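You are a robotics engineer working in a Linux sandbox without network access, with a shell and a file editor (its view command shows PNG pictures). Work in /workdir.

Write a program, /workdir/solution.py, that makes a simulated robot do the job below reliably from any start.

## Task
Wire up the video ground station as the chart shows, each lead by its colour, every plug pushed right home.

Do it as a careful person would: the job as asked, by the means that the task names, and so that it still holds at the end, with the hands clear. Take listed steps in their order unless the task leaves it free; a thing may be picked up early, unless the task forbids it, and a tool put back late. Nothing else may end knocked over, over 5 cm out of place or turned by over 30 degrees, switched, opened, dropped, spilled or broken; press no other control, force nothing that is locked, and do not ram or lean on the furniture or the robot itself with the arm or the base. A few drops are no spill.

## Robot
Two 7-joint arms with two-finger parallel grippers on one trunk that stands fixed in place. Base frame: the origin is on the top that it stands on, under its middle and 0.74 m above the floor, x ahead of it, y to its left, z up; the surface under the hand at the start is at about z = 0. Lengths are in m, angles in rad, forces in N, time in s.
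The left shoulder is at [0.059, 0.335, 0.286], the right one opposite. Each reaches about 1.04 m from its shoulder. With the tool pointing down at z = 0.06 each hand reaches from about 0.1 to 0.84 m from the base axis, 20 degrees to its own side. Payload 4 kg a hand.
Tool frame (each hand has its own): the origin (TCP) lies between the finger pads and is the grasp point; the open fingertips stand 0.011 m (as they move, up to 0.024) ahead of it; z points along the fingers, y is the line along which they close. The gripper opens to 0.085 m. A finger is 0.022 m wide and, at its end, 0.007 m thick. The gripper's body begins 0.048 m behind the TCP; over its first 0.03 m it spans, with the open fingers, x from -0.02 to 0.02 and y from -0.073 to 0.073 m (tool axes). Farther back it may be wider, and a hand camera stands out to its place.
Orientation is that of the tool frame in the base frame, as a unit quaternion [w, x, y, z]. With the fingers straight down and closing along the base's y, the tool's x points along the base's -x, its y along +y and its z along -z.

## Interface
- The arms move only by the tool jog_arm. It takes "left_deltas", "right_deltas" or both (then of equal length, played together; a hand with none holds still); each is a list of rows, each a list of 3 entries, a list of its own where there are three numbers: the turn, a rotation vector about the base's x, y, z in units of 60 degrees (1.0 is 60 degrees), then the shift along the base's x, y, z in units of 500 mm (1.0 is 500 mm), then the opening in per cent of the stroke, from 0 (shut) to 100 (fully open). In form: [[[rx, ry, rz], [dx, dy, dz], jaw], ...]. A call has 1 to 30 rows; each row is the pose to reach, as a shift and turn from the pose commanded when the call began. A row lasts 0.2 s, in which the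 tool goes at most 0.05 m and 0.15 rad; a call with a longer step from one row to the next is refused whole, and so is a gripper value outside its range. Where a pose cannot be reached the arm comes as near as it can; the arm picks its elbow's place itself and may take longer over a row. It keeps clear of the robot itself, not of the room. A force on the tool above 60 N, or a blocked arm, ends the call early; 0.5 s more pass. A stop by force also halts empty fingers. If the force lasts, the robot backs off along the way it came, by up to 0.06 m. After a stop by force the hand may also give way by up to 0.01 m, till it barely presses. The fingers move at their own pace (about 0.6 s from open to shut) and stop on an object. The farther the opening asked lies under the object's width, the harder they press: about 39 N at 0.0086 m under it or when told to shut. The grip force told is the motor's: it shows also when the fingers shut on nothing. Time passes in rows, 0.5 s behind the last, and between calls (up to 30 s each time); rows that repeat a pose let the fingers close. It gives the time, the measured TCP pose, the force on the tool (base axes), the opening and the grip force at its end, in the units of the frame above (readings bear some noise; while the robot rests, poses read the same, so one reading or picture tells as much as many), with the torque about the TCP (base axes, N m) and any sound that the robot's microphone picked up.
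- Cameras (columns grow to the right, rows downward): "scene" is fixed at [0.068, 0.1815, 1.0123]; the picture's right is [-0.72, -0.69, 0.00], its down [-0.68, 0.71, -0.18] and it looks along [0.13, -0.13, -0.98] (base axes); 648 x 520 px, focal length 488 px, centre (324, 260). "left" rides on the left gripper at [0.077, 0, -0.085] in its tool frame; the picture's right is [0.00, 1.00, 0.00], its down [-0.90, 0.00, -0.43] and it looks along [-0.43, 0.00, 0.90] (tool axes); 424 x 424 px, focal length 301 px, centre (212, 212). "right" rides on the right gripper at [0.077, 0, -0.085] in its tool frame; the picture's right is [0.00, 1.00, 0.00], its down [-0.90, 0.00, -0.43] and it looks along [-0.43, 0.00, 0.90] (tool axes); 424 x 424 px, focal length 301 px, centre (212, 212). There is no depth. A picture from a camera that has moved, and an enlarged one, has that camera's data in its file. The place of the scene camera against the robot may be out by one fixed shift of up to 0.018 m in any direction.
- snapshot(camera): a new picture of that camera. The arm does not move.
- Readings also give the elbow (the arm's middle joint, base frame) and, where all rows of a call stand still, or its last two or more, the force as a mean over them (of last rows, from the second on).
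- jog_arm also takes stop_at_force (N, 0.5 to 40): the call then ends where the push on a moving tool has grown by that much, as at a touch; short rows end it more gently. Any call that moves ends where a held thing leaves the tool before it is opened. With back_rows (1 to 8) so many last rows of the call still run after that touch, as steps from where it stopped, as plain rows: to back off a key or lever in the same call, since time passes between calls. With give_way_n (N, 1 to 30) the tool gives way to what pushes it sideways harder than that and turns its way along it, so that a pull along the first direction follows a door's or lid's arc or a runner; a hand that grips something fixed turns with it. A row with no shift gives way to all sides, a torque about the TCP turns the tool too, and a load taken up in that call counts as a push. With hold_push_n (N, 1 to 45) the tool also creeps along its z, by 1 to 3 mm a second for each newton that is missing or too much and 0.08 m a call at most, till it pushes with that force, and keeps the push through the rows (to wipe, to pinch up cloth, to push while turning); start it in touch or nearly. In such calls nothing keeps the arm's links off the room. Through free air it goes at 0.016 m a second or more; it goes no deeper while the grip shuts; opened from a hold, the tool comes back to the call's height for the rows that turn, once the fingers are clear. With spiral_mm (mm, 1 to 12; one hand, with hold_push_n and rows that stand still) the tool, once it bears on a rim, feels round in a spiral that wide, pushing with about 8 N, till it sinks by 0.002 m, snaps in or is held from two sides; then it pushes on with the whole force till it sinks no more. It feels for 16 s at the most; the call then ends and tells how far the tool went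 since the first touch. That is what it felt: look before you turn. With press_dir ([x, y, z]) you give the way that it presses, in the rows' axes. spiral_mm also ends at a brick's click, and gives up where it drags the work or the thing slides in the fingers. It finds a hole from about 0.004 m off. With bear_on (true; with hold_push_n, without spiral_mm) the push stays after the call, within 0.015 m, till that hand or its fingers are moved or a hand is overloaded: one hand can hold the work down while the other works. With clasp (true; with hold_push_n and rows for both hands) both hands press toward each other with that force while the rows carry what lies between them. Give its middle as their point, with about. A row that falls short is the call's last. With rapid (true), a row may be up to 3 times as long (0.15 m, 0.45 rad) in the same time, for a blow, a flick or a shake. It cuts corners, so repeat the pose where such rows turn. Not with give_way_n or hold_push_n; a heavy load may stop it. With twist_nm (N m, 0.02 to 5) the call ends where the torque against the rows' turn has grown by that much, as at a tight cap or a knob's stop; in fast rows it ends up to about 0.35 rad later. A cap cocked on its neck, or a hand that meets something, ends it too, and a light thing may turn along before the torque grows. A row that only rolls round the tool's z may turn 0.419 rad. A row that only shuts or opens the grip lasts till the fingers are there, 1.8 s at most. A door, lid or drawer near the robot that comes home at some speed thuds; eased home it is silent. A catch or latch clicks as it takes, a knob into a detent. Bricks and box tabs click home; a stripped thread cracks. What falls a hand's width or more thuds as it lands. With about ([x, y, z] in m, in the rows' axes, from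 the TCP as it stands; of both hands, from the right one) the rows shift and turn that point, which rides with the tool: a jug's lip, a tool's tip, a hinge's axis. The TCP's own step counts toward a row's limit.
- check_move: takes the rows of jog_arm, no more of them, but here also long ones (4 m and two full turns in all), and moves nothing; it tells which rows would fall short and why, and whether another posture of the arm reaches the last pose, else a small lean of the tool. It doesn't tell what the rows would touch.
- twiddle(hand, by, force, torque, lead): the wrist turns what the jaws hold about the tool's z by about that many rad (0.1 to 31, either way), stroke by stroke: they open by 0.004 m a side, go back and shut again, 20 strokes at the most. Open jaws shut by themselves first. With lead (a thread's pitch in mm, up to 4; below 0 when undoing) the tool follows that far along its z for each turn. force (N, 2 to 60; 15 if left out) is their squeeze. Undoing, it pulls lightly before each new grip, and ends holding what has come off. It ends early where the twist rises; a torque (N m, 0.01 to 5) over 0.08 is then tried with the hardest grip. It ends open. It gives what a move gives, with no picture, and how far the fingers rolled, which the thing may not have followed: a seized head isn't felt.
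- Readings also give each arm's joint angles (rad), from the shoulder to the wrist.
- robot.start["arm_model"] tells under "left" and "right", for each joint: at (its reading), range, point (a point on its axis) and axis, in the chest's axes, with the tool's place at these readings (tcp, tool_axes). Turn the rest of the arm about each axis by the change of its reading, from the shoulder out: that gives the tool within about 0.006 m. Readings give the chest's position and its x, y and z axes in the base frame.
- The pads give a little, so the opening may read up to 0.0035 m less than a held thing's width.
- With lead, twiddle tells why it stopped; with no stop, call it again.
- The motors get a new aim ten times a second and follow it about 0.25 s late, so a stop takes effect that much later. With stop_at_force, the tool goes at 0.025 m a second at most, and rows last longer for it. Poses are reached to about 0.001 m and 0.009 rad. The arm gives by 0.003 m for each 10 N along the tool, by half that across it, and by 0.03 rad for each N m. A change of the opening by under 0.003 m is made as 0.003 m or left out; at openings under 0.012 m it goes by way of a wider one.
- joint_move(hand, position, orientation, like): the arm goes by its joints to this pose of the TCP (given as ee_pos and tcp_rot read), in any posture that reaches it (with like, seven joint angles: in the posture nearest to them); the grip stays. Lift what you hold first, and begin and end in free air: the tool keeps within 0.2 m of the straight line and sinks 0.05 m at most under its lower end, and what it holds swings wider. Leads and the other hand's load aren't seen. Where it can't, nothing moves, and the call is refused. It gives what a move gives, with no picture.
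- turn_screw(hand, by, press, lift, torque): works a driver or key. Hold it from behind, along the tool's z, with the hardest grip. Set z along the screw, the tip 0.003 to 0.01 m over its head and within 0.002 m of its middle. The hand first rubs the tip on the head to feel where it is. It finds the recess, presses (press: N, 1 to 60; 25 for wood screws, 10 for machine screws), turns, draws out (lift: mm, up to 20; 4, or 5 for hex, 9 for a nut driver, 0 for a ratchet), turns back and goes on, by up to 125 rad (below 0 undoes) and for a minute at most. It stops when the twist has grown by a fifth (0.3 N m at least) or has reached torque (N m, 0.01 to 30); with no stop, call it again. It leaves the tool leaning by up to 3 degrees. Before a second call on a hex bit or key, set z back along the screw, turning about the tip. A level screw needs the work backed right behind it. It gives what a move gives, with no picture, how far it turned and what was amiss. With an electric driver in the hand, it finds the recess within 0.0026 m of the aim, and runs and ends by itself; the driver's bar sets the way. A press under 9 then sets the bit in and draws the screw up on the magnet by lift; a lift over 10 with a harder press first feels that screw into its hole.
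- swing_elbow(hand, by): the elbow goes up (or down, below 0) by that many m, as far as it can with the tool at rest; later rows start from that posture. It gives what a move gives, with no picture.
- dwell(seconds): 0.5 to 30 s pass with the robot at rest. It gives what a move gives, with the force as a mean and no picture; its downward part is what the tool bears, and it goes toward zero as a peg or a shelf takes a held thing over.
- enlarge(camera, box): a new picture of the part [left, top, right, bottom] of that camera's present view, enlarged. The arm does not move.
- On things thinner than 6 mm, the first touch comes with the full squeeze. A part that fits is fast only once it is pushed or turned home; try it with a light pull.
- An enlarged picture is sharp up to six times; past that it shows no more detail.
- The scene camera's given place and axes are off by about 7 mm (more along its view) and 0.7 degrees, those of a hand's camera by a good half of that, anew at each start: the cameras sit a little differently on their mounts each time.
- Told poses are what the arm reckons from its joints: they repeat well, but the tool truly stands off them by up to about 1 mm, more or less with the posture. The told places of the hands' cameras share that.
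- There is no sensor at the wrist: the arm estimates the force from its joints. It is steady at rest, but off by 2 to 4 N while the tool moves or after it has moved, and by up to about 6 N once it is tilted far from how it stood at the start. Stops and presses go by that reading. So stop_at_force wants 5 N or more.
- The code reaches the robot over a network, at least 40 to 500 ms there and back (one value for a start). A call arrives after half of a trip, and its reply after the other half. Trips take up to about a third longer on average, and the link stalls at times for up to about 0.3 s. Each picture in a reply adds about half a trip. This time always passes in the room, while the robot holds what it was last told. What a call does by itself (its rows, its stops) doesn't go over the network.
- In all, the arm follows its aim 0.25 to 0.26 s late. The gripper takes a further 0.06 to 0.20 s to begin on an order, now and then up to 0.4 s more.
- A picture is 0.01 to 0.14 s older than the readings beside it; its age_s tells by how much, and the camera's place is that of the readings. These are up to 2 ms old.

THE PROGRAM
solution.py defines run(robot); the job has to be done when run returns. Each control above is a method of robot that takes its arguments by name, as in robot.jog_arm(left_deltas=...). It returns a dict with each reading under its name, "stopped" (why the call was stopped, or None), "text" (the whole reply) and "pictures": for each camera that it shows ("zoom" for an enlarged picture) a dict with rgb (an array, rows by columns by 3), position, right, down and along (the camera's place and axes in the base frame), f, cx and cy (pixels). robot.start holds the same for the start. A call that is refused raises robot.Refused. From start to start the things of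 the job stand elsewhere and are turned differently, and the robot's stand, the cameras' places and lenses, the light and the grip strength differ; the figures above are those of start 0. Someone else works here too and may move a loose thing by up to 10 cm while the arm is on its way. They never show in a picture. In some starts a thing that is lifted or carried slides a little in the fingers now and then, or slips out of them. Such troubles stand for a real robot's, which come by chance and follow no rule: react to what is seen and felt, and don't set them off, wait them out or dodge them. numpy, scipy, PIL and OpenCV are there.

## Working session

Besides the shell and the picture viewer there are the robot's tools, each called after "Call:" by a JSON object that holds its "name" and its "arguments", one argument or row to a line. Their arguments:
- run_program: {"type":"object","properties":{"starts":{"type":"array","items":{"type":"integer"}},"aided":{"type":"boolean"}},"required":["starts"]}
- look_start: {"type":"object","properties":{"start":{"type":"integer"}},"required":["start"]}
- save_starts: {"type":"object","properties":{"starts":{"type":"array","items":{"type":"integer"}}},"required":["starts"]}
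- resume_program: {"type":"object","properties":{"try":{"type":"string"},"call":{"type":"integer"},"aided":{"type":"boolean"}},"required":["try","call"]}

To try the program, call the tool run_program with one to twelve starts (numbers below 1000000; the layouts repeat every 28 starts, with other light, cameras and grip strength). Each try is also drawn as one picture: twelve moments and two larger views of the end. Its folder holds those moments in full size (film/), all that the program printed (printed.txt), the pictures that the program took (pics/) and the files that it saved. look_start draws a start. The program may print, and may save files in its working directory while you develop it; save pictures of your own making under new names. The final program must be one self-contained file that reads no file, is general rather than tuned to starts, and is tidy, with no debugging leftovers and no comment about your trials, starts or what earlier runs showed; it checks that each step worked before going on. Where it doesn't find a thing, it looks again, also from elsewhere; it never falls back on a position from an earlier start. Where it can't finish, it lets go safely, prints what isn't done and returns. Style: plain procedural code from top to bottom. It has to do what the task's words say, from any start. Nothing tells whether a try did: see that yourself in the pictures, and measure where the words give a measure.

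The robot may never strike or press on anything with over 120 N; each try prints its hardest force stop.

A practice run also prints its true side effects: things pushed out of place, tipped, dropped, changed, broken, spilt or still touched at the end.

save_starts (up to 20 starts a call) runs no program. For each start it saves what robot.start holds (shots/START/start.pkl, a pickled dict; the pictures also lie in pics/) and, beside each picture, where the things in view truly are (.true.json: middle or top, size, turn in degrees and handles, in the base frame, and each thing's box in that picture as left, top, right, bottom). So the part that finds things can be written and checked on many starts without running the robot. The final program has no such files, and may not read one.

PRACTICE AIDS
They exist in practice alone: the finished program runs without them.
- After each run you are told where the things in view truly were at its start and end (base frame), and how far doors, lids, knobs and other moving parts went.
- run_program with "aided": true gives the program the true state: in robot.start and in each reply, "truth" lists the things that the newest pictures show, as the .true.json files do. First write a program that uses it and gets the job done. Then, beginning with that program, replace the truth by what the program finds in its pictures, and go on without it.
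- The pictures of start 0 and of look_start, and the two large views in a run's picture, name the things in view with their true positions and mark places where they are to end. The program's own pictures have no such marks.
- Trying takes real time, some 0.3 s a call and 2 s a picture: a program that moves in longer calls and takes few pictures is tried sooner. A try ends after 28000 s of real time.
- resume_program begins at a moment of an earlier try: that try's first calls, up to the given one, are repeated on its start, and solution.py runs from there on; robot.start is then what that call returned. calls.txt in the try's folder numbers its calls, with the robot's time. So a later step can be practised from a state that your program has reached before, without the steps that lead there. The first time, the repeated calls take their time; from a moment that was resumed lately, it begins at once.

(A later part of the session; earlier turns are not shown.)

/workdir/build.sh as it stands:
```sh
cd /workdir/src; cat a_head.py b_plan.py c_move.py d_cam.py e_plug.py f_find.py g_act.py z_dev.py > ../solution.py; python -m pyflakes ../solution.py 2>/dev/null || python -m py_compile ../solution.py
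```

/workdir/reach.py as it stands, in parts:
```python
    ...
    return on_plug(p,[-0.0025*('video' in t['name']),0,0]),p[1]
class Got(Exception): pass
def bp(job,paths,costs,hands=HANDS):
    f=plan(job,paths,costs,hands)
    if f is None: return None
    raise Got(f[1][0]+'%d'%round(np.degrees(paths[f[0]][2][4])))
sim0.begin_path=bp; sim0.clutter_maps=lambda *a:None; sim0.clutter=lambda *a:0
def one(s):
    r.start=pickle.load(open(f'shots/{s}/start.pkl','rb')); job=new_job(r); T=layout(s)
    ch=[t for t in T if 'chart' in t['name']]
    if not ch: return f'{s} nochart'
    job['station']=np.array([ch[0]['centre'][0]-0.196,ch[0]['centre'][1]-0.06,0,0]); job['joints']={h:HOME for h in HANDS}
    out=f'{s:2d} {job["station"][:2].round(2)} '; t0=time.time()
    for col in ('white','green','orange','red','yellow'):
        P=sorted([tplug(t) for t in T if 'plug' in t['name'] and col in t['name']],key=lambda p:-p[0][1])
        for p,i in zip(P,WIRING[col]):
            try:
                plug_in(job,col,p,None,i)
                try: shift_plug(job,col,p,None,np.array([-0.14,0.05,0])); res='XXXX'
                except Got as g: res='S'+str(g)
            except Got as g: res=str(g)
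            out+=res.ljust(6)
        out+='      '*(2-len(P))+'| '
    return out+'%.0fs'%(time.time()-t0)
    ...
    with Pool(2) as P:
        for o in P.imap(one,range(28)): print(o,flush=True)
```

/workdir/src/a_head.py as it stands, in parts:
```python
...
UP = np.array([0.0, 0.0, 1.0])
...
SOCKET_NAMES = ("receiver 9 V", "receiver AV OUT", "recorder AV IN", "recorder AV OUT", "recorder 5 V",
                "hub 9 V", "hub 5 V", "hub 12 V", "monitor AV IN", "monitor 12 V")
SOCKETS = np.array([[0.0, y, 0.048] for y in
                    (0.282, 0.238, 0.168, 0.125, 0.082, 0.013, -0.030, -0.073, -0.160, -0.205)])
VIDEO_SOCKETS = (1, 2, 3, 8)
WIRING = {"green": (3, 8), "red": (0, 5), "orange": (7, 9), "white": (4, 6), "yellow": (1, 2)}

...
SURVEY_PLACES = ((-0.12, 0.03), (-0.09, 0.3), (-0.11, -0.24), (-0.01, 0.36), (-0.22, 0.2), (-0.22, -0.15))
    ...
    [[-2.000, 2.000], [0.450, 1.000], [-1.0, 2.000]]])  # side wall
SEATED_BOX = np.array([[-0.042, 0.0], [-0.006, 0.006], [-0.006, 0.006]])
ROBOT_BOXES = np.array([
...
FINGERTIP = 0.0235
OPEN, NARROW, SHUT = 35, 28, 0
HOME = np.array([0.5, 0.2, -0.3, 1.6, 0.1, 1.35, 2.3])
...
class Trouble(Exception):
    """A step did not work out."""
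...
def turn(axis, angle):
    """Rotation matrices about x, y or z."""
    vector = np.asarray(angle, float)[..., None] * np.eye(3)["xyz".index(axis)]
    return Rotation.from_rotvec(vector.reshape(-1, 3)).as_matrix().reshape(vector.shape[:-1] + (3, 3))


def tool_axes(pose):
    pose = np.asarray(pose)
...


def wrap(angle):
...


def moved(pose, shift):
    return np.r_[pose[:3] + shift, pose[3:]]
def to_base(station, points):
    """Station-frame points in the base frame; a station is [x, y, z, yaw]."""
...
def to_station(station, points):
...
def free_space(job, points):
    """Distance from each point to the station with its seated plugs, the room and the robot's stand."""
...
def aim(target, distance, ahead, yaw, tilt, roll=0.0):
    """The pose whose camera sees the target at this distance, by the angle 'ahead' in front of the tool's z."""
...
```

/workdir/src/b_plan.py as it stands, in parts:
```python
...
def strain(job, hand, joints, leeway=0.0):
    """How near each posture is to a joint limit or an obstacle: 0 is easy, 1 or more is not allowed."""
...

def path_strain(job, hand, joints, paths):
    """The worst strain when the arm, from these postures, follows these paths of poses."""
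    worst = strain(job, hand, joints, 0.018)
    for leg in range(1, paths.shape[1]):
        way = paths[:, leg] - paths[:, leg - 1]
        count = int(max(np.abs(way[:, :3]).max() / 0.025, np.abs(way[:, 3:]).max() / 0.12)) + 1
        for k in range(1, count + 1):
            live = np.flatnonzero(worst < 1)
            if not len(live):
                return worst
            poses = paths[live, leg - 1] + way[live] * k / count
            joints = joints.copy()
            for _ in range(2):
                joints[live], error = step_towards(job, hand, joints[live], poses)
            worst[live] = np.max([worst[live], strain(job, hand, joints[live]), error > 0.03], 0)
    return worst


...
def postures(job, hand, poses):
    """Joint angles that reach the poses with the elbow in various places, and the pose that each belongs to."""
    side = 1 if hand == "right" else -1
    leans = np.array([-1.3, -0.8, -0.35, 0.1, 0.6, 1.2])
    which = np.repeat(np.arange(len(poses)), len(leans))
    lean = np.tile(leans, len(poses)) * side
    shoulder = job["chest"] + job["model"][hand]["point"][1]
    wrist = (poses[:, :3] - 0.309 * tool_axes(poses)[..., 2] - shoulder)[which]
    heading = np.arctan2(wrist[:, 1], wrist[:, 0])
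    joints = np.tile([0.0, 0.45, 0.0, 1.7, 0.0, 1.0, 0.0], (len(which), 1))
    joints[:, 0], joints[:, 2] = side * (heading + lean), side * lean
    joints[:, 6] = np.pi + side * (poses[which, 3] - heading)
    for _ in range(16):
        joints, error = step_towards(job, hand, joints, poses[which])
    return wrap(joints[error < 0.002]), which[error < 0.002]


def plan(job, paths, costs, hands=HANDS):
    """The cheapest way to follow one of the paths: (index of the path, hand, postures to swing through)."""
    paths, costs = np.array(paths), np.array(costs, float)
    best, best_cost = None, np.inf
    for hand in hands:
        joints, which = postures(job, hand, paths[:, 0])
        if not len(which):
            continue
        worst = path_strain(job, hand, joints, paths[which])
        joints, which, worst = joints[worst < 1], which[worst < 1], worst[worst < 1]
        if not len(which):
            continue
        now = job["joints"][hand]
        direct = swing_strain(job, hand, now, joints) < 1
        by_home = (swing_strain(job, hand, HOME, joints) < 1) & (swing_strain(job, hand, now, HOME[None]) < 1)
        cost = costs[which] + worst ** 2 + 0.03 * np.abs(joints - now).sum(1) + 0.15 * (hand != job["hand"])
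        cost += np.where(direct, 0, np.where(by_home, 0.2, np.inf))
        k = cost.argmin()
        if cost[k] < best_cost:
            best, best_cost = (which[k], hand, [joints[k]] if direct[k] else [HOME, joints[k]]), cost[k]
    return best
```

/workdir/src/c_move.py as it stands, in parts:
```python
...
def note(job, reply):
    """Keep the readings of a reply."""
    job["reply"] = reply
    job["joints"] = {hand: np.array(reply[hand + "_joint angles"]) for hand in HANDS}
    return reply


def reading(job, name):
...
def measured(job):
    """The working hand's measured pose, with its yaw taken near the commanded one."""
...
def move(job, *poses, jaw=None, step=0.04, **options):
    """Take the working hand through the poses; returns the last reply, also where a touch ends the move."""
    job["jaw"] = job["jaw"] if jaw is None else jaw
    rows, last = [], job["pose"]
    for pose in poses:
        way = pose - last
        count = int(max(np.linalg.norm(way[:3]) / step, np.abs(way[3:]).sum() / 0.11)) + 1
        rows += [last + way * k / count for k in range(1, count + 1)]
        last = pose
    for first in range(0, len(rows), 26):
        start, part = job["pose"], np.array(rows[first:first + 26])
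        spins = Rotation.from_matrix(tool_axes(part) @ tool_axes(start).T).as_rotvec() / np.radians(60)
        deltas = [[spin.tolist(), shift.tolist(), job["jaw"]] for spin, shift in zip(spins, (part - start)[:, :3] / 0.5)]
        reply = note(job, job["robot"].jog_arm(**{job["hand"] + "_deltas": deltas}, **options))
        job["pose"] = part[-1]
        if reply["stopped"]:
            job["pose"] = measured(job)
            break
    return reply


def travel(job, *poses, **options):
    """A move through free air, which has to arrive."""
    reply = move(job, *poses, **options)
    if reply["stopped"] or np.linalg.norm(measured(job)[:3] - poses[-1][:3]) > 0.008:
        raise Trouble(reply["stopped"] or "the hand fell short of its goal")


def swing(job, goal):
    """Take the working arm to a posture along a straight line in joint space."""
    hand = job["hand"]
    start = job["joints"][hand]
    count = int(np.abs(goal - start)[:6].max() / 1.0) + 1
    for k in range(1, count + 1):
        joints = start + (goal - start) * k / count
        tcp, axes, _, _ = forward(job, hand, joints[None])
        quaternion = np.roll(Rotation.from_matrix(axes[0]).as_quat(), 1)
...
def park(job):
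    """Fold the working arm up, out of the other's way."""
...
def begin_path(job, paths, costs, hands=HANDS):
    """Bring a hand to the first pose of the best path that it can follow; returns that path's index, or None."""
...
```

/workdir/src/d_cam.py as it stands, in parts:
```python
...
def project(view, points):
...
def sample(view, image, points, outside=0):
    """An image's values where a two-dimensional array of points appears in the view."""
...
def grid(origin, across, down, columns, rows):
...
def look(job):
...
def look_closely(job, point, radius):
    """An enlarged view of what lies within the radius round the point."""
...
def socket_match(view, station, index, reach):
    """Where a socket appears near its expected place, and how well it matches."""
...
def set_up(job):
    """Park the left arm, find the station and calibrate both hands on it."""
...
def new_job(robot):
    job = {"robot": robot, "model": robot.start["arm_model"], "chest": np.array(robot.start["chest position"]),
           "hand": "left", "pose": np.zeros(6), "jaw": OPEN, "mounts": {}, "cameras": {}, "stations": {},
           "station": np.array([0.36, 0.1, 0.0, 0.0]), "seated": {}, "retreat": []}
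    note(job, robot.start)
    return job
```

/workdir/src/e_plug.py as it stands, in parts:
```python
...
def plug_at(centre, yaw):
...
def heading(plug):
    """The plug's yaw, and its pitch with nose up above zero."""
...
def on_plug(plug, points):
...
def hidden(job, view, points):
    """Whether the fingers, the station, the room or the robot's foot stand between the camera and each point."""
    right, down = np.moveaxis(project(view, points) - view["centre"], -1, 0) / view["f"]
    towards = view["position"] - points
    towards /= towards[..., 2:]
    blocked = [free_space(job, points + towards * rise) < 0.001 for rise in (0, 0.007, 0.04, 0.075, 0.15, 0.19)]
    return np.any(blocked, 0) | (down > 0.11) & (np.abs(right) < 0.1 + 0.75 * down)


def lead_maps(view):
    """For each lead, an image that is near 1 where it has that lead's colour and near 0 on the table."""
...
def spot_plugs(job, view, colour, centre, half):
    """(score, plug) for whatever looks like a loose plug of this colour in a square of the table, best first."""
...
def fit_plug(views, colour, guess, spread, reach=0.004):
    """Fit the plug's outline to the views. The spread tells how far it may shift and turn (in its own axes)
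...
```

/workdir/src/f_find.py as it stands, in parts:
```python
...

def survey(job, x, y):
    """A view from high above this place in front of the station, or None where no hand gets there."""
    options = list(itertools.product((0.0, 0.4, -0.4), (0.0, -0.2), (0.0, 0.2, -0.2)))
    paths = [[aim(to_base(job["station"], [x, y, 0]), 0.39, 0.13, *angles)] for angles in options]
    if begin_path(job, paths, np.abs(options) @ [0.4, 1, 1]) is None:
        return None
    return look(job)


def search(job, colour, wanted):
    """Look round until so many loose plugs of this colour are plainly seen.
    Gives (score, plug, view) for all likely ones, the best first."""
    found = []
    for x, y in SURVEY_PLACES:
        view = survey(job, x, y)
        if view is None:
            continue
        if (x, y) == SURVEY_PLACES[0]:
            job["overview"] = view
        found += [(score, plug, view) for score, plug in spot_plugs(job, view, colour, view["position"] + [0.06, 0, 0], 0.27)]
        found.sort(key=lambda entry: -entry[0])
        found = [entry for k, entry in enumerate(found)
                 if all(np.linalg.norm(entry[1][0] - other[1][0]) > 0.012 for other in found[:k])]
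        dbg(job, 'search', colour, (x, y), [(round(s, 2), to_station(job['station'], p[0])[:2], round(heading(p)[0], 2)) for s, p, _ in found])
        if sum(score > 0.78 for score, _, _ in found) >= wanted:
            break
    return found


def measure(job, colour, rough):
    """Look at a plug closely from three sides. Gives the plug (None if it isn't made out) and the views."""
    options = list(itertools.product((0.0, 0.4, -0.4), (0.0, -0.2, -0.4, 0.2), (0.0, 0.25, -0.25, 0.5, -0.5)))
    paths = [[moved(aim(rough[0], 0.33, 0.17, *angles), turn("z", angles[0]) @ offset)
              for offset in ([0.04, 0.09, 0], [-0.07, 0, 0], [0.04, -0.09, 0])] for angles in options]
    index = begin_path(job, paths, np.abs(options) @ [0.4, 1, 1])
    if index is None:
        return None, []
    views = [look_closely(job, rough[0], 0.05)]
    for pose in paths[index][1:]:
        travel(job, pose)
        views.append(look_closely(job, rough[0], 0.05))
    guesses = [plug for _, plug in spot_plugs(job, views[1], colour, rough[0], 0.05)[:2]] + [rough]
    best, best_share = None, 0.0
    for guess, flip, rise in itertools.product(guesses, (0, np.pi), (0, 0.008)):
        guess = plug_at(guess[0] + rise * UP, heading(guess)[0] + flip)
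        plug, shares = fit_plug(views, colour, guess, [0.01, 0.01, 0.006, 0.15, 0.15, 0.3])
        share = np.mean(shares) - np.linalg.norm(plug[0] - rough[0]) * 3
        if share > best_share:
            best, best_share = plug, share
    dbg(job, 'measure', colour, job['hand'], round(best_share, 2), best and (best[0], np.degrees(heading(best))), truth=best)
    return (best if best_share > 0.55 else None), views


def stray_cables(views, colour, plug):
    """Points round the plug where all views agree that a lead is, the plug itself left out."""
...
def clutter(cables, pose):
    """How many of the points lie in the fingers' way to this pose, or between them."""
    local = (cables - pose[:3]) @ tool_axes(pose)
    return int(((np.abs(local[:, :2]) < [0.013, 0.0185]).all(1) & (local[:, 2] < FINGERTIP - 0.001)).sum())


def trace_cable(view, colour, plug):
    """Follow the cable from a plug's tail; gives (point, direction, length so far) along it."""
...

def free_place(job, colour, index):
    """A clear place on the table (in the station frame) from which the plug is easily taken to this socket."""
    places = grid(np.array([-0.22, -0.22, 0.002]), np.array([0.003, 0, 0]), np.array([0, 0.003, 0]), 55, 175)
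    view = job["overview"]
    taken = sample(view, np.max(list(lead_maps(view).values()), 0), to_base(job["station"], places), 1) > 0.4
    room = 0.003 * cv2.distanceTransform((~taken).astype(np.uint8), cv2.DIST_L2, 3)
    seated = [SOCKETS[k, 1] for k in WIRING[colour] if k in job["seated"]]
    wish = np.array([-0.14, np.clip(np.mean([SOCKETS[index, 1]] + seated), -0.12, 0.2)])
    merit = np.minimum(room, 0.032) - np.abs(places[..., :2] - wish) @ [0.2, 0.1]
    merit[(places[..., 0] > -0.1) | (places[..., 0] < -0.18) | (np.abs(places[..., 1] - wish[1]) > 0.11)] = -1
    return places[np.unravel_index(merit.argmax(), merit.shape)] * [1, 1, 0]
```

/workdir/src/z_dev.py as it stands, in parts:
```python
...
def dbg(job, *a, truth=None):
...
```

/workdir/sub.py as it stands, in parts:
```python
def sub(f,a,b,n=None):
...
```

View /workdir/v/a.png

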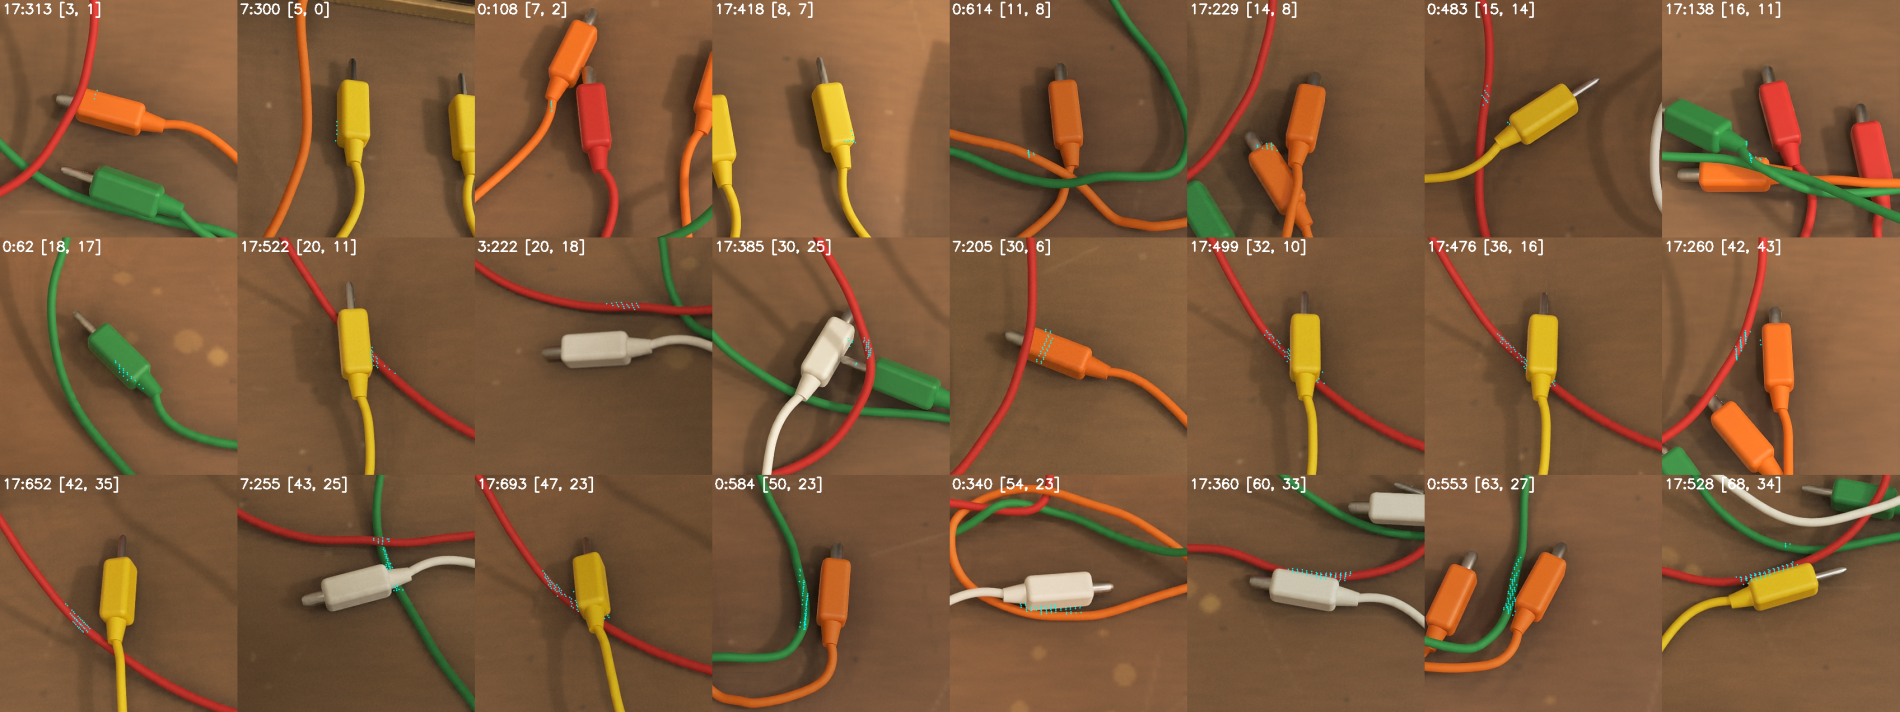

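```bash
cd /workdir; python - <<'E'
from sub import sub
sub('a_head.py','OPEN, NARROW, SHUT = 35, 28, 0','OPEN, SHUT = 25, 0')
sub('a_head.py','[[-0.042, 0.0], [-0.006','[[-0.045, 0.0], [-0.006')
sub('a_head.py','WIRING = {"green": (3, 8), "red": (0, 5), "orange": (7, 9), "white": (4, 6), "yellow": (1, 2)}','WIRING = {"orange": (7, 9), "white": (4, 6), "red": (0, 5), "green": (3, 8), "yellow": (1, 2)}')
sub('b_plan.py','''def path_strain(job, hand, joints, paths):
    """The worst strain when the arm, from these postures, follows these paths of poses."""
    worst = strain(job, hand, joints, 0.018)
''','''def path_strain(job, hand, joints, paths):
    """The worst strain when the arm, from these postures, follows these paths of poses."""
    worst = np.zeros(len(joints))
''')
sub('b_plan.py','''    best, best_cost = None, np.inf
    for hand in hands:
        joints, which = postures(job, hand, paths[:, 0])
        if not len(which):
            continue
        worst = path_strain(job, hand, joints, paths[which])
''','''    best, best_cost = None, np.inf
    for hand in hands if len(paths) else ():
        joints, which = postures(job, hand, paths[:, 0])
        roomy = strain(job, hand, joints, 0.018) < 1
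        if not roomy.any():
            continue
        joints, which = joints[roomy], which[roomy]
        worst = np.maximum(strain(job, hand, joints, 0.018), path_strain(job, hand, joints, paths[which]))
''')
sub('b_plan.py','return wrap(joints[error < 0.002]), which[error < 0.002]','return wrap(joints[error < 0.002]), which[error < 0.002]')
sub('c_move.py','''        job["pose"] = part[-1]
        if reply["stopped"]:
''','''        job["pose"] = part[-1]
        if reply["stopped"]:
''')
sub('c_move.py','''    reply = move(job, *poses, **options)
    if reply["stopped"] or np.linalg.norm(measured(job)[:3] - poses[-1][:3]) > 0.008:
        raise Trouble(reply["stopped"] or "the hand fell short of its goal")
''','''    reply = move(job, *poses, **options)
    job["pose"] = measured(job)
    if reply["stopped"] or np.linalg.norm(job["pose"][:3] - poses[-1][:3]) > 0.02:
        raise Trouble(reply["stopped"] or "the hand fell short of its goal")


def settle(job, pose):
    """Travel to the pose, and make up for what the arm lacks there."""
    for _ in range(3):
        travel(job, pose, step=0.015)
        if np.abs((job["pose"] - pose) * [1, 1, 1, 0.08, 0.08, 0.05]).max() < 0.0006:
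            break
''')
sub('c_move.py','''    job["reply"] = reply
''','''    job["reply"] = reply
    job["doubt"] |= "pop" in str(reply.get("heard"))
''')
sub('d_cam.py','"seated": {}, "retreat": []}','"seated": {}, "doubt": False, "retreat": []}')
sub('e_plug.py','''    blocked = [free_space(job, points + towards * rise) < 0.001 for rise in (0, 0.007, 0.04, 0.075, 0.15, 0.19)]
    return np.any(blocked, 0) |''','''    blocked = [free_space(job, points + towards * rise) < (0.005 if rise == 0.04 else 0.001)
               for rise in (0, 0.007, 0.04, 0.075, 0.15, 0.19)]
    blocked.append(to_station(job["station"], points)[..., 0] > 0.09)
    return np.any(blocked, 0) |''')
s=open('src/f_find.py').read()
i=s.index('def survey'); j=s.index('def search')
s=s[:i]+'''def overlook(job, x, y):
    """Bring a camera high above this place in front of the station. False if no hand gets there."""
    options = list(itertools.product((0.0, 0.4, -0.4), (0.0, -0.2), (0.0, 0.2, -0.2)))
    paths = [[aim(to_base(job["station"], [x, y, 0]), 0.39, 0.13, *angles)] for angles in options]
    return begin_path(job, paths, np.abs(options) @ [0.4, 1, 1]) is not None


def search(job, colour, wanted):
    """Look round until so many loose plugs of this colour are plainly seen. Gives (score, plug), the best first."""
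    found = []
    for x, y in sorted(SURVEY_PLACES[:3], key=lambda place: place != job["last seen"].get(colour)) + SURVEY_PLACES[3:]:
        if not overlook(job, x, y):
            continue
        view = look(job)
        found = sorted(found + spot_plugs(job, view, colour, view["position"] + [0.06, 0, 0], 0.27), key=lambda entry: -entry[0])
        found = [(score, plug) for k, (score, plug) in enumerate(found)
                 if all(np.linalg.norm(plug[0] - other[0]) > 0.012 for _, other in found[:k])]
        dbg(job, 'search', colour, (x, y), [(round(s, 2), to_station(job['station'], p[0])[:2], round(heading(p)[0], 2)) for s, p in found[:4]])
        if sum(score > 0.8 for score, _ in found) >= wanted:
            break
    return found


'''+s[s.index('def measure'):]
s=s.replace('sorted(SURVEY_PLACES[:3], key=lambda place: place != job["last seen"].get(colour)) + SURVEY_PLACES[3:]','SURVEY_PLACES')
s=s.replace('''        view = look(job)
        found = sorted''','''        view = look(job)
        if (x, y) == SURVEY_PLACES[0]:
            job["overview"] = view
        found = sorted''')
s=s.replace('''Gives the plug (None if it isn't made out) and the views."""''','''Gives it (None if it isn't made out) and the cables round it."""''')
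s=s.replace("        return None, []\n","        return None, None\n")
s=s.replace("    return (best if best_share > 0.55 else None), views\n","    return (best, stray_cables(views, colour, best)) if best_share > 0.6 else (None, None)\n")
s=s.replace("< [0.013, 0.0185]","< [0.013, 0.0182]")
i=s.index('def free_place')
s=s[:i]+'''def free_places(job, colour, wish):
    """Clear places on the table within the lead's length, the nearest to the wish first (station frame)."""
    places = grid(np.array([-0.24, -0.28, 0.002]), np.array([0.003, 0, 0]), np.array([0, 0.003, 0]), 68, 195)
    view = job["overview"]
    taken = sample(view, np.max(list(lead_maps(view).values()), 0), to_base(job["station"], places), 1) > 0.4
    room = 0.003 * cv2.distanceTransform((~taken).astype(np.uint8), cv2.DIST_L2, 3)
    merit = np.minimum(room, 0.033) - 0.08 * np.linalg.norm((places - wish)[..., :2], axis=2)
    merit[(np.abs(places[..., 0] + 0.14) > 0.06) | (np.abs(places[..., 1] - 0.02) > 0.24)] = -1
    span = np.ptp(SOCKETS[list(WIRING[colour]), 1])
    for index in job["seated"].keys() & WIRING[colour]:
        merit[np.linalg.norm(places - SOCKETS[index], axis=2) > max(0.23, span + 0.1)] = -1
    found = []
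    while merit.max() > -1 and len(found) < 10:
        found.append(places[np.unravel_index(merit.argmax(), merit.shape)] * [1, 1, 0])
        merit[np.linalg.norm(places - found[-1], axis=2) < 0.03] = -1
    return found


def check_sockets(job):
    """Look closely at each plug that was put in and forget those that have come out.
    Gives (socket, plug) for those that stand proud or askew."""
    faults = []
    for group in ((0, 1, 2), (3, 4, 5, 6), (7, 8, 9)):
        filled = [index for index in group if index in job["seated"]]
        y = SOCKETS[list(group), 1].mean()
        if filled and not any(overlook(job, -0.1, y * share) for share in (1.0, 0.7, 0.3)):
            raise Trouble("no hand gets a view of the sockets")
        for index in filled:
            home = plug_at(to_base(job["station"], SOCKETS[index] - [0.014, 0, 0]), job["station"][3])
            view = look_closely(job, home[0], 0.035)
            plug, (share,) = max((fit_plug([view], job["seated"][index], (on_plug(home, [out, 0, 0]), home[1]),
                                           [0.004, 0.002, 0.0003, 0.3, 0.02, 0.15]) for out in (0.0, -0.006)),
                                 key=lambda fit: fit[1][0])
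            out, skew = (home[0] - plug[0]) @ home[1][:, 0], wrap(heading(plug)[0] - job["station"][3])
            dbg(job, 'check', index, round(share, 2), round(1000 * out, 1), round(np.degrees(skew), 1), truth=plug)
            if share < 0.5:
                del job["seated"][index]
            elif out > 0.003 or abs(skew) > 0.1:
                faults.append((index, plug))
    job["doubt"] = False
    return faults


'''
open('src/f_find.py','w').write(s)
E
cat > src/g_act.py <<'E'
# ---------------------------------------------------------------- poses and paths
# A hold is (the plug's centre in the tool frame, the tool's tilt against the plug).

def pinch_pose(point, yaw, tilt, clearance):
    """The pose with the fingertips at the point, but their lowest corner no nearer to the table than the clearance."""
    angles = np.array([yaw, tilt, 0.0])
    tip = np.r_[point[:2], max(point[2], clearance + 0.011 * abs(np.sin(tilt)))]
    return np.r_[tip - FINGERTIP * tool_axes(np.r_[0, 0, 0, angles])[:, 2], angles]


def grip_pose(plug, tilt, along, rise, flip=0.0):
    """The pose that takes the plug by its sides, with the fingertips so far along it and above its underside."""
    yaw, pitch = heading(plug)
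    tip = on_plug(plug, [along, 0, 0]) + (rise - 0.006 + 0.011 * abs(np.sin(tilt))) * UP
    return pinch_pose(tip, yaw + flip, tilt + pitch * np.cos(flip), 0.0012)


def hold_of(plug, pose):
    return (plug[0] - pose[:3]) @ tool_axes(pose), pose[4] - heading(plug)[1]


def held_plug(hold, pose):
    axes = tool_axes(pose)
    return pose[:3] + axes @ hold[0], axes @ turn("y", hold[1] - np.pi)


def holding(job, hold, centre, roll, yaw=0.0):
    """The pose that holds the plug level, with its centre and yaw given in the station frame."""
    angles = np.array([job["station"][3] + yaw, hold[1], roll])
    return np.r_[to_base(job["station"], centre) - tool_axes(np.r_[0, 0, 0, angles]) @ hold[0], angles]


def backed(pose, distance):
    return moved(pose, -distance * tool_axes(pose)[:, 2])


def raised(job, pose, inward):
    """A pose from which the arm can swing: above this one, and by the share 'inward' nearer to the table's middle."""
    place = to_station(job["station"], pose[:3])
    place = place + inward * ([-0.13, 0.03, 0.0] - place) * [1, 0.4, 0]
    return np.r_[to_base(job["station"], np.r_[place[:2], 0.15]), pose[3:]]


def plugging_paths(job, plug, cables, index):
    """Ways from above the plug, by a grip and the lane in front of the station, into the socket and away.
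    Gives the paths, their costs and their grips."""
    paths, costs, grips = [], [], []
    x, y, _ = to_station(job["station"], plug[0])
    socket, yaw = SOCKETS[index], wrap(heading(plug)[0] - job["station"][3])
    for tilt in (0.2, 0.42, 0.08, 0.58):
        options = [(tilt, -0.004, 0.0012), (tilt, -0.008, 0.0012), (tilt, -0.004, 0.0042)][:3 if tilt < 0.5 else 2]
        crowds = np.array([clutter(cables, grip_pose(plug, *option)) for option in options])
        grip_costs = np.where(crowds > 22, np.inf, 0.04 * crowds + [0, 0.35, 0.45][:len(options)])
        dbg(job, 'clutter', tilt, crowds) if crowds.any() else None
        if np.isinf(grip_costs).all():
            continue
        option = options[grip_costs.argmin()]
        grip = grip_pose(plug, *option)
        hold = hold_of(plug, grip)
        for spin, roll, (lane, inward) in itertools.product({yaw, yaw - 2 * np.pi * np.sign(yaw) * (abs(yaw) > 1.8)},
                                                            (0.0, 0.25, -0.25, 0.5, -0.5), ((-0.13, 0.2), (-0.08, 0.9))):
            grip = np.r_[grip[:3], job["station"][3] + spin, grip[4:]]
            via = holding(job, hold, [np.clip(x, -0.16, lane), y + 0.35 * (socket[1] - y), 0.075], 0.4 * roll, 0.6 * spin)
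            front = holding(job, hold, [lane, socket[1], 0.075], roll)
            near, home = (holding(job, hold, socket + [depth, 0, 0], roll) for depth in (-0.044, -0.014))
            hover, away = backed(grip, 0.05), backed(home, 0.04)
            paths.append([raised(job, hover, inward), hover, grip, hover, via, front, near, home, away, raised(job, away, 0.8)])
            costs.append(grip_costs.min() + abs(tilt - 0.2) + 0.1 * abs(spin) + 0.8 * abs(roll) + 2 * lane)
            grips.append(option)
    return paths, costs, grips


def handy_place(job, colour, plug, index):
    """A clear place near the plug from which a hand could take it to the socket."""
    places = free_places(job, colour, to_station(job["station"], on_plug(plug, [-0.04, 0, 0])))
    for place in places:
        laid = plug_at(to_base(job["station"], place + [-0.01, 0, 0.006]), job["station"][3])
        if np.linalg.norm(laid[0] - plug[0]) > 0.03 and plan(job, *plugging_paths(job, laid, np.zeros((0, 3)), index)[:2]):
            return place
    return np.array([-0.11, 0.5 * SOCKETS[index, 1], 0.0])


# ---------------------------------------------------------------- handling plugs

def close_on(job, grip):
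    """Go down to the grip and shut the fingers."""
    settle(job, backed(grip, 0.022))
    move(job, grip, step=0.008, stop_at_force=15)
    dbg(job, 'down', 1000 * (measured(job) - grip), reading(job, 'wrist_force'))
    if np.linalg.norm(measured(job)[:3] - grip[:3]) > 0.0045:
        raise Trouble("the fingers met something on the way down")
    move(job, job["pose"], jaw=SHUT)
    dbg(job, 'shut', reading(job, 'width'), 1000 * (measured(job) - grip), reading(job, 'wrist_force'))


def take(job, colour, plug, option, path):
    """From above, look at the plug once more and close the fingers on it. Gives the hold."""
    job["retreat"] = [path[1], path[0]]
    travel(job, path[1])
    seen, (share,) = fit_plug([look_closely(job, plug[0], 0.035)], colour, plug, [0.005, 0.005, 0.0002, 0.03, 0.003, 0.1])
    dbg(job, 'hover', round(share, 2), 1000 * (seen[0] - plug[0]) @ plug[1], np.degrees(np.subtract(heading(seen), heading(plug))), truth=seen)
    if share < 0.5:
        raise Trouble("the plug is no longer where it was")
    grip = grip_pose(seen, *option)
    grip[3] = path[2][3] + wrap(grip[3] - path[2][3])
    close_on(job, grip)
    if not 0.0100 < reading(job, "width") < 0.0132:
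        raise Trouble("the fingers did not close on the plug alone")
    job["retreat"] = []
    centre, tilt = hold_of(seen, measured(job))
    return centre * [1, 0, 1], tilt


def carry(job, *poses):
    travel(job, *poses, step=0.02)


def line_up(job, colour, hold, index):
    """Look at the held plug and the socket together. Gives the hold and the socket's place as they are seen."""
    pose = measured(job)
    plug = held_plug(hold, pose)
    view = look_closely(job, on_plug(plug, [0.012, 0, 0]), 0.04)
    fits = [fit_plug([view], colour, (on_plug(plug, [0, 0, rise]), plug[1]), [0.003, 0.001, 0.001, 0.02, 0.15, 0.01], 0.003)
            for rise in (0.0, 0.005, -0.005)]
    seen, (share,) = max(fits, key=lambda fit: fit[1][0] - 10 * np.linalg.norm(fit[0][0] - plug[0]))
    sight = (plug[0] - view["position"]) / np.linalg.norm(plug[0] - view["position"])
    shift = seen[0] - plug[0]
    shift -= sight * (shift @ sight)
    nod = np.arcsin(seen[1][:, 0] @ plug[1][:, 2])
    if share > 0.55:
        hold = hold[0] + shift @ tool_axes(pose), hold[1] - 0.75 * nod * (abs(nod) > 0.06)
    pixel, score = socket_match(view, job["station"], index, 0.005)
    ray = view["axes"] @ np.r_[(pixel - view["centre"]) / view["f"], 1] @ turn("z", job["station"][3])
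    eye = to_station(job["station"], view["position"])
    offset = (eye - ray * eye[0] / ray[0] - SOCKETS[index]) @ turn("x", pose[5]) * (score > 0.55)
    dbg(job, 'line_up', round(share, 2), 1000 * shift @ plug[1], round(np.degrees(nod), 1), round(score, 2), 1000 * offset[1:], truth=plug)
    return hold, SOCKETS[index] + turn("x", pose[5]) @ (offset * [0, 1, 0.5])


def push(job, hold, end):
    """Push the held plug firmly toward the pose. Gives the gap that is left between its body and the socket."""
    reply = move(job, end, step=0.002, stop_at_force=30)
    gap = -to_station(job["station"], on_plug(held_plug(hold, measured(job)), [0.014, 0, 0]))[0]
    dbg(job, 'push', round(1000 * gap, 1), reply.get('heard'), reading(job, 'wrist_force'), reading(job, 'width'))
    return 0.0 if "snap" in str(reply.get("heard")) else gap


def push_home(job, hold, index, socket, roll):
    """Push the plug in: higher or lower where its pin misses the hole, at another slant where it jams."""
    pin = 0.014 if index in VIDEO_SOCKETS else 0.009
    lifts, nods = [0.0, 0.0025, -0.0025], [0.008, 0.048, -0.032, 0.088]
    while lifts and nods:
        centre = socket + turn("x", roll) @ [-0.014 - pin, 0, lifts[0] - (0.014 + pin) * nods[0]]
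        start, end = (holding(job, (hold[0], hold[1] + nods[0]), centre + [depth, 0, 0], roll) for depth in (-0.005, pin + 0.016))
        settle(job, start)
        gap = push(job, hold, end)
        if gap < 0.002:
            return
        (lifts if gap > pin - 0.003 else nods).pop(0)
        travel(job, start, step=0.004)
    raise Trouble("the plug did not go in")


def let_go(job, path):
    """Take the push off a seated plug, open the fingers and draw them back."""
    pose = measured(job)
    move(job, moved(pose, turn("z", job["station"][3]) @ [0.001, 0, 0]), step=0.006)
    dbg(job, 'eased', 1000 * (measured(job) - pose), reading(job, 'wrist_force'))
    move(job, job["pose"], jaw=OPEN)
    dbg(job, 'opened', 1000 * (measured(job) - pose), reading(job, 'wrist_force'))
    travel(job, backed(pose, 0.04), step=0.015)
    travel(job, path[-1])


def plug_in(job, colour, plug, cables, index):
    """Take the plug to the socket and push it home. False if no hand can do that from where the plug lies."""
    paths, costs, grips = plugging_paths(job, plug, cables, index)
    choice = begin_path(job, paths, costs)
    dbg(job, 'plug_in', colour, index, len(paths), choice is not None and (job['hand'], grips[choice], paths[choice][2][3], paths[choice][7][5]))
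    if choice is None:
        return False
    path, roll = paths[choice], paths[choice][-1][5]
    hold = take(job, colour, plug, grips[choice], path)
    carry(job, *path[3:6], holding(job, hold, SOCKETS[index] + [-0.044, 0, 0], roll))
    hold, socket = line_up(job, colour, hold, index)
    push_home(job, hold, index, socket, roll)
    job["seated"][index] = colour
    let_go(job, path)
    return True


def press_again(job, index, plug):
    """Grip a plug that stands proud or askew in its socket, and push it home."""
    colour = job["seated"].pop(index)
    flat = plug_at([0, 0, 0.006], 0.0)
    centre = SOCKETS[index] + [min(to_station(job["station"], plug[0])[0], -0.014), 0, 0]
    holds, paths, costs = [], [], []
    for tilt, roll in itertools.product((0.2, 0.42), (0.0, 0.25, -0.25, 0.5, -0.5)):
        holds.append(hold_of(flat, grip_pose(flat, tilt, -0.004, 0.0012)))
        grip = holding(job, holds[-1], centre, roll)
        top = raised(job, backed(grip, 0.04), 0.8)
        paths.append([top, backed(grip, 0.04), grip, backed(grip, 0.04), top])
        costs.append(tilt + abs(roll) + 3 * abs(np.sin(roll) - plug[1][2, 1]))
    choice = begin_path(job, paths, costs)
    job["seated"][index], job["doubt"] = colour, True
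    if choice is not None:
        path = paths[choice]
        job["retreat"] = path[3:]
        travel(job, path[1])
        close_on(job, path[2])
        push(job, holds[choice], holding(job, holds[choice], SOCKETS[index] + [0.002, 0, 0], path[2][5]))
        let_go(job, path)
        job["retreat"] = []


def set_down(job, path):
    """Follow a path that ends: over the place, down, back up, away. The fingers open when they are down."""
    carry(job, *path[:-3])
    move(job, path[-3], step=0.01, stop_at_force=12)
    move(job, job["pose"], jaw=OPEN)
    travel(job, path[-2], step=0.015)
    travel(job, path[-1])


def shift_plug(job, colour, plug, cables, place):
    """Pick the plug up either way round and lay it down at the place. False if no hand can get at it."""
    grips, paths, costs = [], [], []
    yaw = wrap(heading(plug)[0] - job["station"][3])
    for option in itertools.product((0.0, 0.3, -0.3, 0.6), (0.0, 0.01, -0.01), (0.0012,), (0.0, np.pi)):
        grip = grip_pose(plug, *option)
        crowd = clutter(cables, grip)
        if crowd > 12:
            continue
        grip[3] = wrap(grip[3])
        centre = (plug[0] - grip[:3]) @ tool_axes(grip)
        for share, inward in itertools.product((1.0, 0.5), (0.2, 0.9)):
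            angles = np.array([grip[3] - share * yaw, option[0], 0.0])
            down = np.r_[to_base(job["station"], place + 0.007 * UP) - tool_axes(np.r_[0, 0, 0, angles]) @ centre, angles]
            hover, over = backed(grip, 0.06), backed(down, 0.06)
            paths.append([raised(job, hover, inward), hover, grip, hover, over, down, over, raised(job, over, 0.2)])
            costs.append(0.04 * crowd + 0.5 * abs(option[0]) + 30 * abs(option[1]) + 0.4 * abs(yaw) * (1 - share))
            grips.append(option)
    choice = begin_path(job, paths, costs)
    dbg(job, 'shift', colour, place, len(paths), choice is not None and (job['hand'], grips[choice]))
    if choice is None:
        return False
    take(job, colour, plug, grips[choice], paths[choice])
    set_down(job, paths[choice][3:])
    return True


def drag_plug(job, colour, plug, place):
    """Pull the plug to the place by a free stretch of its cable. False if no hand can get at one."""
    x, y, _ = to_station(job["station"], on_plug(plug, [-0.04, 0, 0]))
    if not any(overlook(job, min(x, -0.06), y * share) for share in (1.0, 0.8, 0.5)):
        return False
    view = look(job)
    track = trace_cable(view, colour, plug)
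    taken = (np.max(list(lead_maps(view).values()), 0) > 0.4).astype(np.uint8)
    if len(track) > 1:
        cv2.polylines(taken, [project(view, [point for point, _, _ in track]).astype(np.int32)], False, 0, 6)
    room = np.stack(np.meshgrid(np.arange(-0.013, 0.014, 0.002), np.arange(-0.018, 0.019, 0.002),
                                FINGERTIP - np.array([0.002, 0.012, 0.025, 0.04])), -1).reshape(1, -1, 3)
    target = to_base(job["station"], place)
    way = (target - plug[0]) * [1, 1, 0] / np.linalg.norm((target - plug[0])[:2])
    paths, costs = [], []
    for (point, yaw, length), flip, tilt in itertools.product(track[1:-2:2][:14], (0.0, np.pi), (0.0, 0.35, -0.35)):
        grip = pinch_pose(point * [1, 1, 0], wrap(yaw + flip), tilt, 0.0003)
        crowd = sample(view, taken, grip[:3] + room @ tool_axes(grip).T).mean()
        spin = np.clip(wrap(np.arctan2(way[1], way[0]) - yaw), -0.8, 0.8)
        for share in (1.0, 0.4) if crowd < 0.08 else ():
            down = pinch_pose(target + way * length * share, grip[3] + spin * share, tilt, 0.006)
            hover, over = backed(grip, 0.05), backed(down, 0.045)
            paths.append([raised(job, hover, 0.6), hover, grip, hover, over, down, over, raised(job, over, 0.2)])
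            costs.append(40 * crowd + 6 * length + abs(tilt) - 0.5 * share)
    choice = begin_path(job, paths, costs)
    dbg(job, 'drag', colour, place, len(paths), choice is not None and (job['hand'], paths[choice][2], costs[choice]))
    if choice is None:
        return False
    path = paths[choice]
    job["retreat"] = [path[1], path[0]]
    travel(job, path[1])
    close_on(job, path[2])
    if reading(job, "width") > 0.0045:
        raise Trouble("the fingers did not close on the one cable alone")
    job["retreat"] = []
    set_down(job, path[3:])
    return True


def recover(job, colour):
    """After a mishap, lay down whatever is carried and bring the hand up to where it can swing."""
    pose = job["pose"] = measured(job)
    if job["jaw"] == SHUT and not job["retreat"] and reading(job, "width") > 0.001:
        x, y, _ = to_station(job["station"], pose[:3])
        here = np.array([min(x, -0.08), y, 0.0])
        clear = np.r_[to_base(job["station"], here + max(pose[2], 0.06) * UP), pose[3:]]
        paths = []
        for place in [place for place in free_places(job, colour, here) if np.linalg.norm(place - here) < 0.12] + [here]:
            down = pinch_pose(to_base(job["station"], place), pose[3], pose[4], 0.003)
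            over = backed(down, 0.06)
            paths.append([pose, clear, over, down, over, raised(job, over, 0.2)])
        joints = np.tile(job["joints"][job["hand"]], (len(paths), 1))
        strains = np.r_[path_strain(job, job["hand"], joints, np.array(paths))[:-1], 0]
        try:
            set_down(job, paths[np.argmax(strains < 1)][1:])
        except Trouble:
            pass
    if job["jaw"] == SHUT:
        move(job, job["pose"], jaw=OPEN)
    if job["pose"][2] < 0.14:
        hover = backed(job["pose"], 0.04)
        move(job, *(job["retreat"] or [hover, raised(job, hover, 0.6)]), step=0.02)
    job["retreat"] = []


# ---------------------------------------------------------------- the job

def empty_sockets(job, colour):
    return [index for index in WIRING[colour] if index not in job["seated"]]


def work_on(job, colour):
    """Plug in one end of this lead, or else bring an end to where it can be taken."""
    sockets = empty_sockets(job, colour)
    found = search(job, colour, len(sockets))
    if len(sockets) == 2 and len(found) > 1 and found[1][0] > 0.8:
        # The plug that is nearer to the sockets goes first, into the farther one.
        places = [to_station(job["station"], plug[0])[1] for _, plug in found[:2]]
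        leftward = SOCKETS[sockets, 1].mean() > np.mean(places)
        found = [found[k] for k in np.argsort(places)[::-1 if leftward else 1]]
        sockets = sockets if leftward else sockets[::-1]
    ends = []
    for _, rough in found[:4]:
        plug, cables = measure(job, colour, rough)
        if plug and all(np.linalg.norm(plug[0] - other[0]) > 0.01 for other, _, _ in ends):
            ends.append((plug, cables, sockets[len(ends)]))
            if plug_in(job, colour, *ends[-1]):
                return
        if len(ends) == len(sockets):
            break
    places = [handy_place(job, colour, plug, index) for plug, _, index in ends]
    if any(shift_plug(job, colour, plug, cables, place) for (plug, cables, _), place in zip(ends, places)):
        return
    if any(drag_plug(job, colour, plug, place) for (plug, _, _), place in zip(ends, places)):
        return
    if not ends and any(drag_plug(job, colour, plug, handy_place(job, colour, plug, sockets[0])) for _, plug in found[:1]):
        return
    raise Trouble("no hand can get at the " + colour + " lead")


def run(robot):
    job = new_job(robot)
    set_up(job)
    tries = dict.fromkeys(WIRING, 0)
    for _ in range(45):
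        waiting = [colour for colour in WIRING if empty_sockets(job, colour)]
        colour = min(waiting or WIRING, key=lambda colour: tries[colour] // 6)
        try:
            if job["doubt"] or not waiting:
                faults = check_sockets(job)
                for index, plug in faults:
                    press_again(job, index, plug)
                if not faults and len(job["seated"]) == len(SOCKETS):
                    break
            else:
                tries[colour] += 1
                work_on(job, colour)
        except (Trouble, robot.Refused) as trouble:
            dbg(job, 'TROUBLE', colour, trouble)
            recover(job, colour)
    park(job)
    for colour in WIRING:
        for index in empty_sockets(job, colour):
            print("Not done: the", colour, "lead is not in the socket", SOCKET_NAMES[index])
E
bash build.sh; python - <<'E'
import re
s=open('/workdir/reach.py').read()
s=s.replace("sim0.begin_path=bp; sim0.clutter_maps=lambda *a:None; sim0.clutter=lambda *a:0","sim0.begin_path=bp; NO=np.zeros((0,3))").replace("p,None,","p,NO,")
s=s.replace("'%d'%round(np.degrees(paths[f[0]][2][4]))","'%d'%round(np.degrees(paths[f[0]][2][4]))+'~'*int(abs(paths[f[0]][-1][5])*4+.1)")
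s=s.replace("ch[0]['centre'][0]-0.196,ch[0]['centre'][1]-0.06,0,0]","*DS.get(s,(ch[0]['centre'][0]-0.196,ch[0]['centre'][1]-0.06)),0,0]").replace("class Got","DS={2:(.39,0),7:(.39,0),13:(.39,0),16:(.44,0),17:(.39,0),18:(.39,0),22:(.39,.1)}\nclass Got").replace("range(28)","range(0,28,2)")
open('/workdir/reach.py','w').write(s)
E
OMP_NUM_THREADS=1 timeout 500 python reach.py
```

```text
 0 [0.39 0.  ] Sl0   r5    | r11   l24   | l11   l24   | r5    l11   | l11~~ l11~  | 4s
 2 [0.39 0.  ] XXXX  Sr17  | r11   r24~~ | r11   r24~~ | r11   l11   |             | 4s
 4 [0.39 0.  ] r11   r11   | r11   r24~~ | l11   l24   | r11   l24   | l11~~ l11~  | 4s
 6 [0.44 0.05] r11   r11   | r11   r24~  | l11   r24~~ | r11~  l11   | l5    l5    | 5s
 8 [0.44 0.05] r11   r11   | r11   r24~  | l11   l24   | l5    l11   | l5    l5    | 5s
10 [0.39 0.  ] XXXX  XXXX  | r11   r24~~ | l11   l24   | r11   l11   | l11~~ XXXX  | 5s
12 [0.44 0.05] Sl0   Sl0   | r11   r24~  | l11   l24   | r11~  l11   | l5    l11~  | 6s
14 [0.44 0.1 ] l5~   l5~~  | r11   r24   | r11   r24~  | r11~  l11   | l5    l11~~ | 4s
16 [0.44 0.  ] l5~~  r11   | r11   r24~~ | l11   l24   | r11   l11   | l11~  l11~  | 6s
18 [0.39 0.  ] XXXX  r24   | r11   r24~~ | l11   l24   | r24   l11   | l11~~ Sl0   | 5s
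20 [0.39 0.  ] r5    r11   | r11   r24~~ | r11   r24~~ | r11   l11   | l11~~ l11~  | 5s
22 [0.39 0.1 ] XXXX  Sl-17 | r11   r24   | r11   r24~  | r11~  r11   | r11~  r5    | 5s
24 [0.39 0.  ] XXXX  r11   | r11   l24   | l11   l24   | r11   l11   | l11~~ XXXX  | 5s
26 [0.34 0.05] XXXX  XXXX  | r11   r24~  | r11   l24   | r11~  l11   | l5~~  l11~~ | 3s
```

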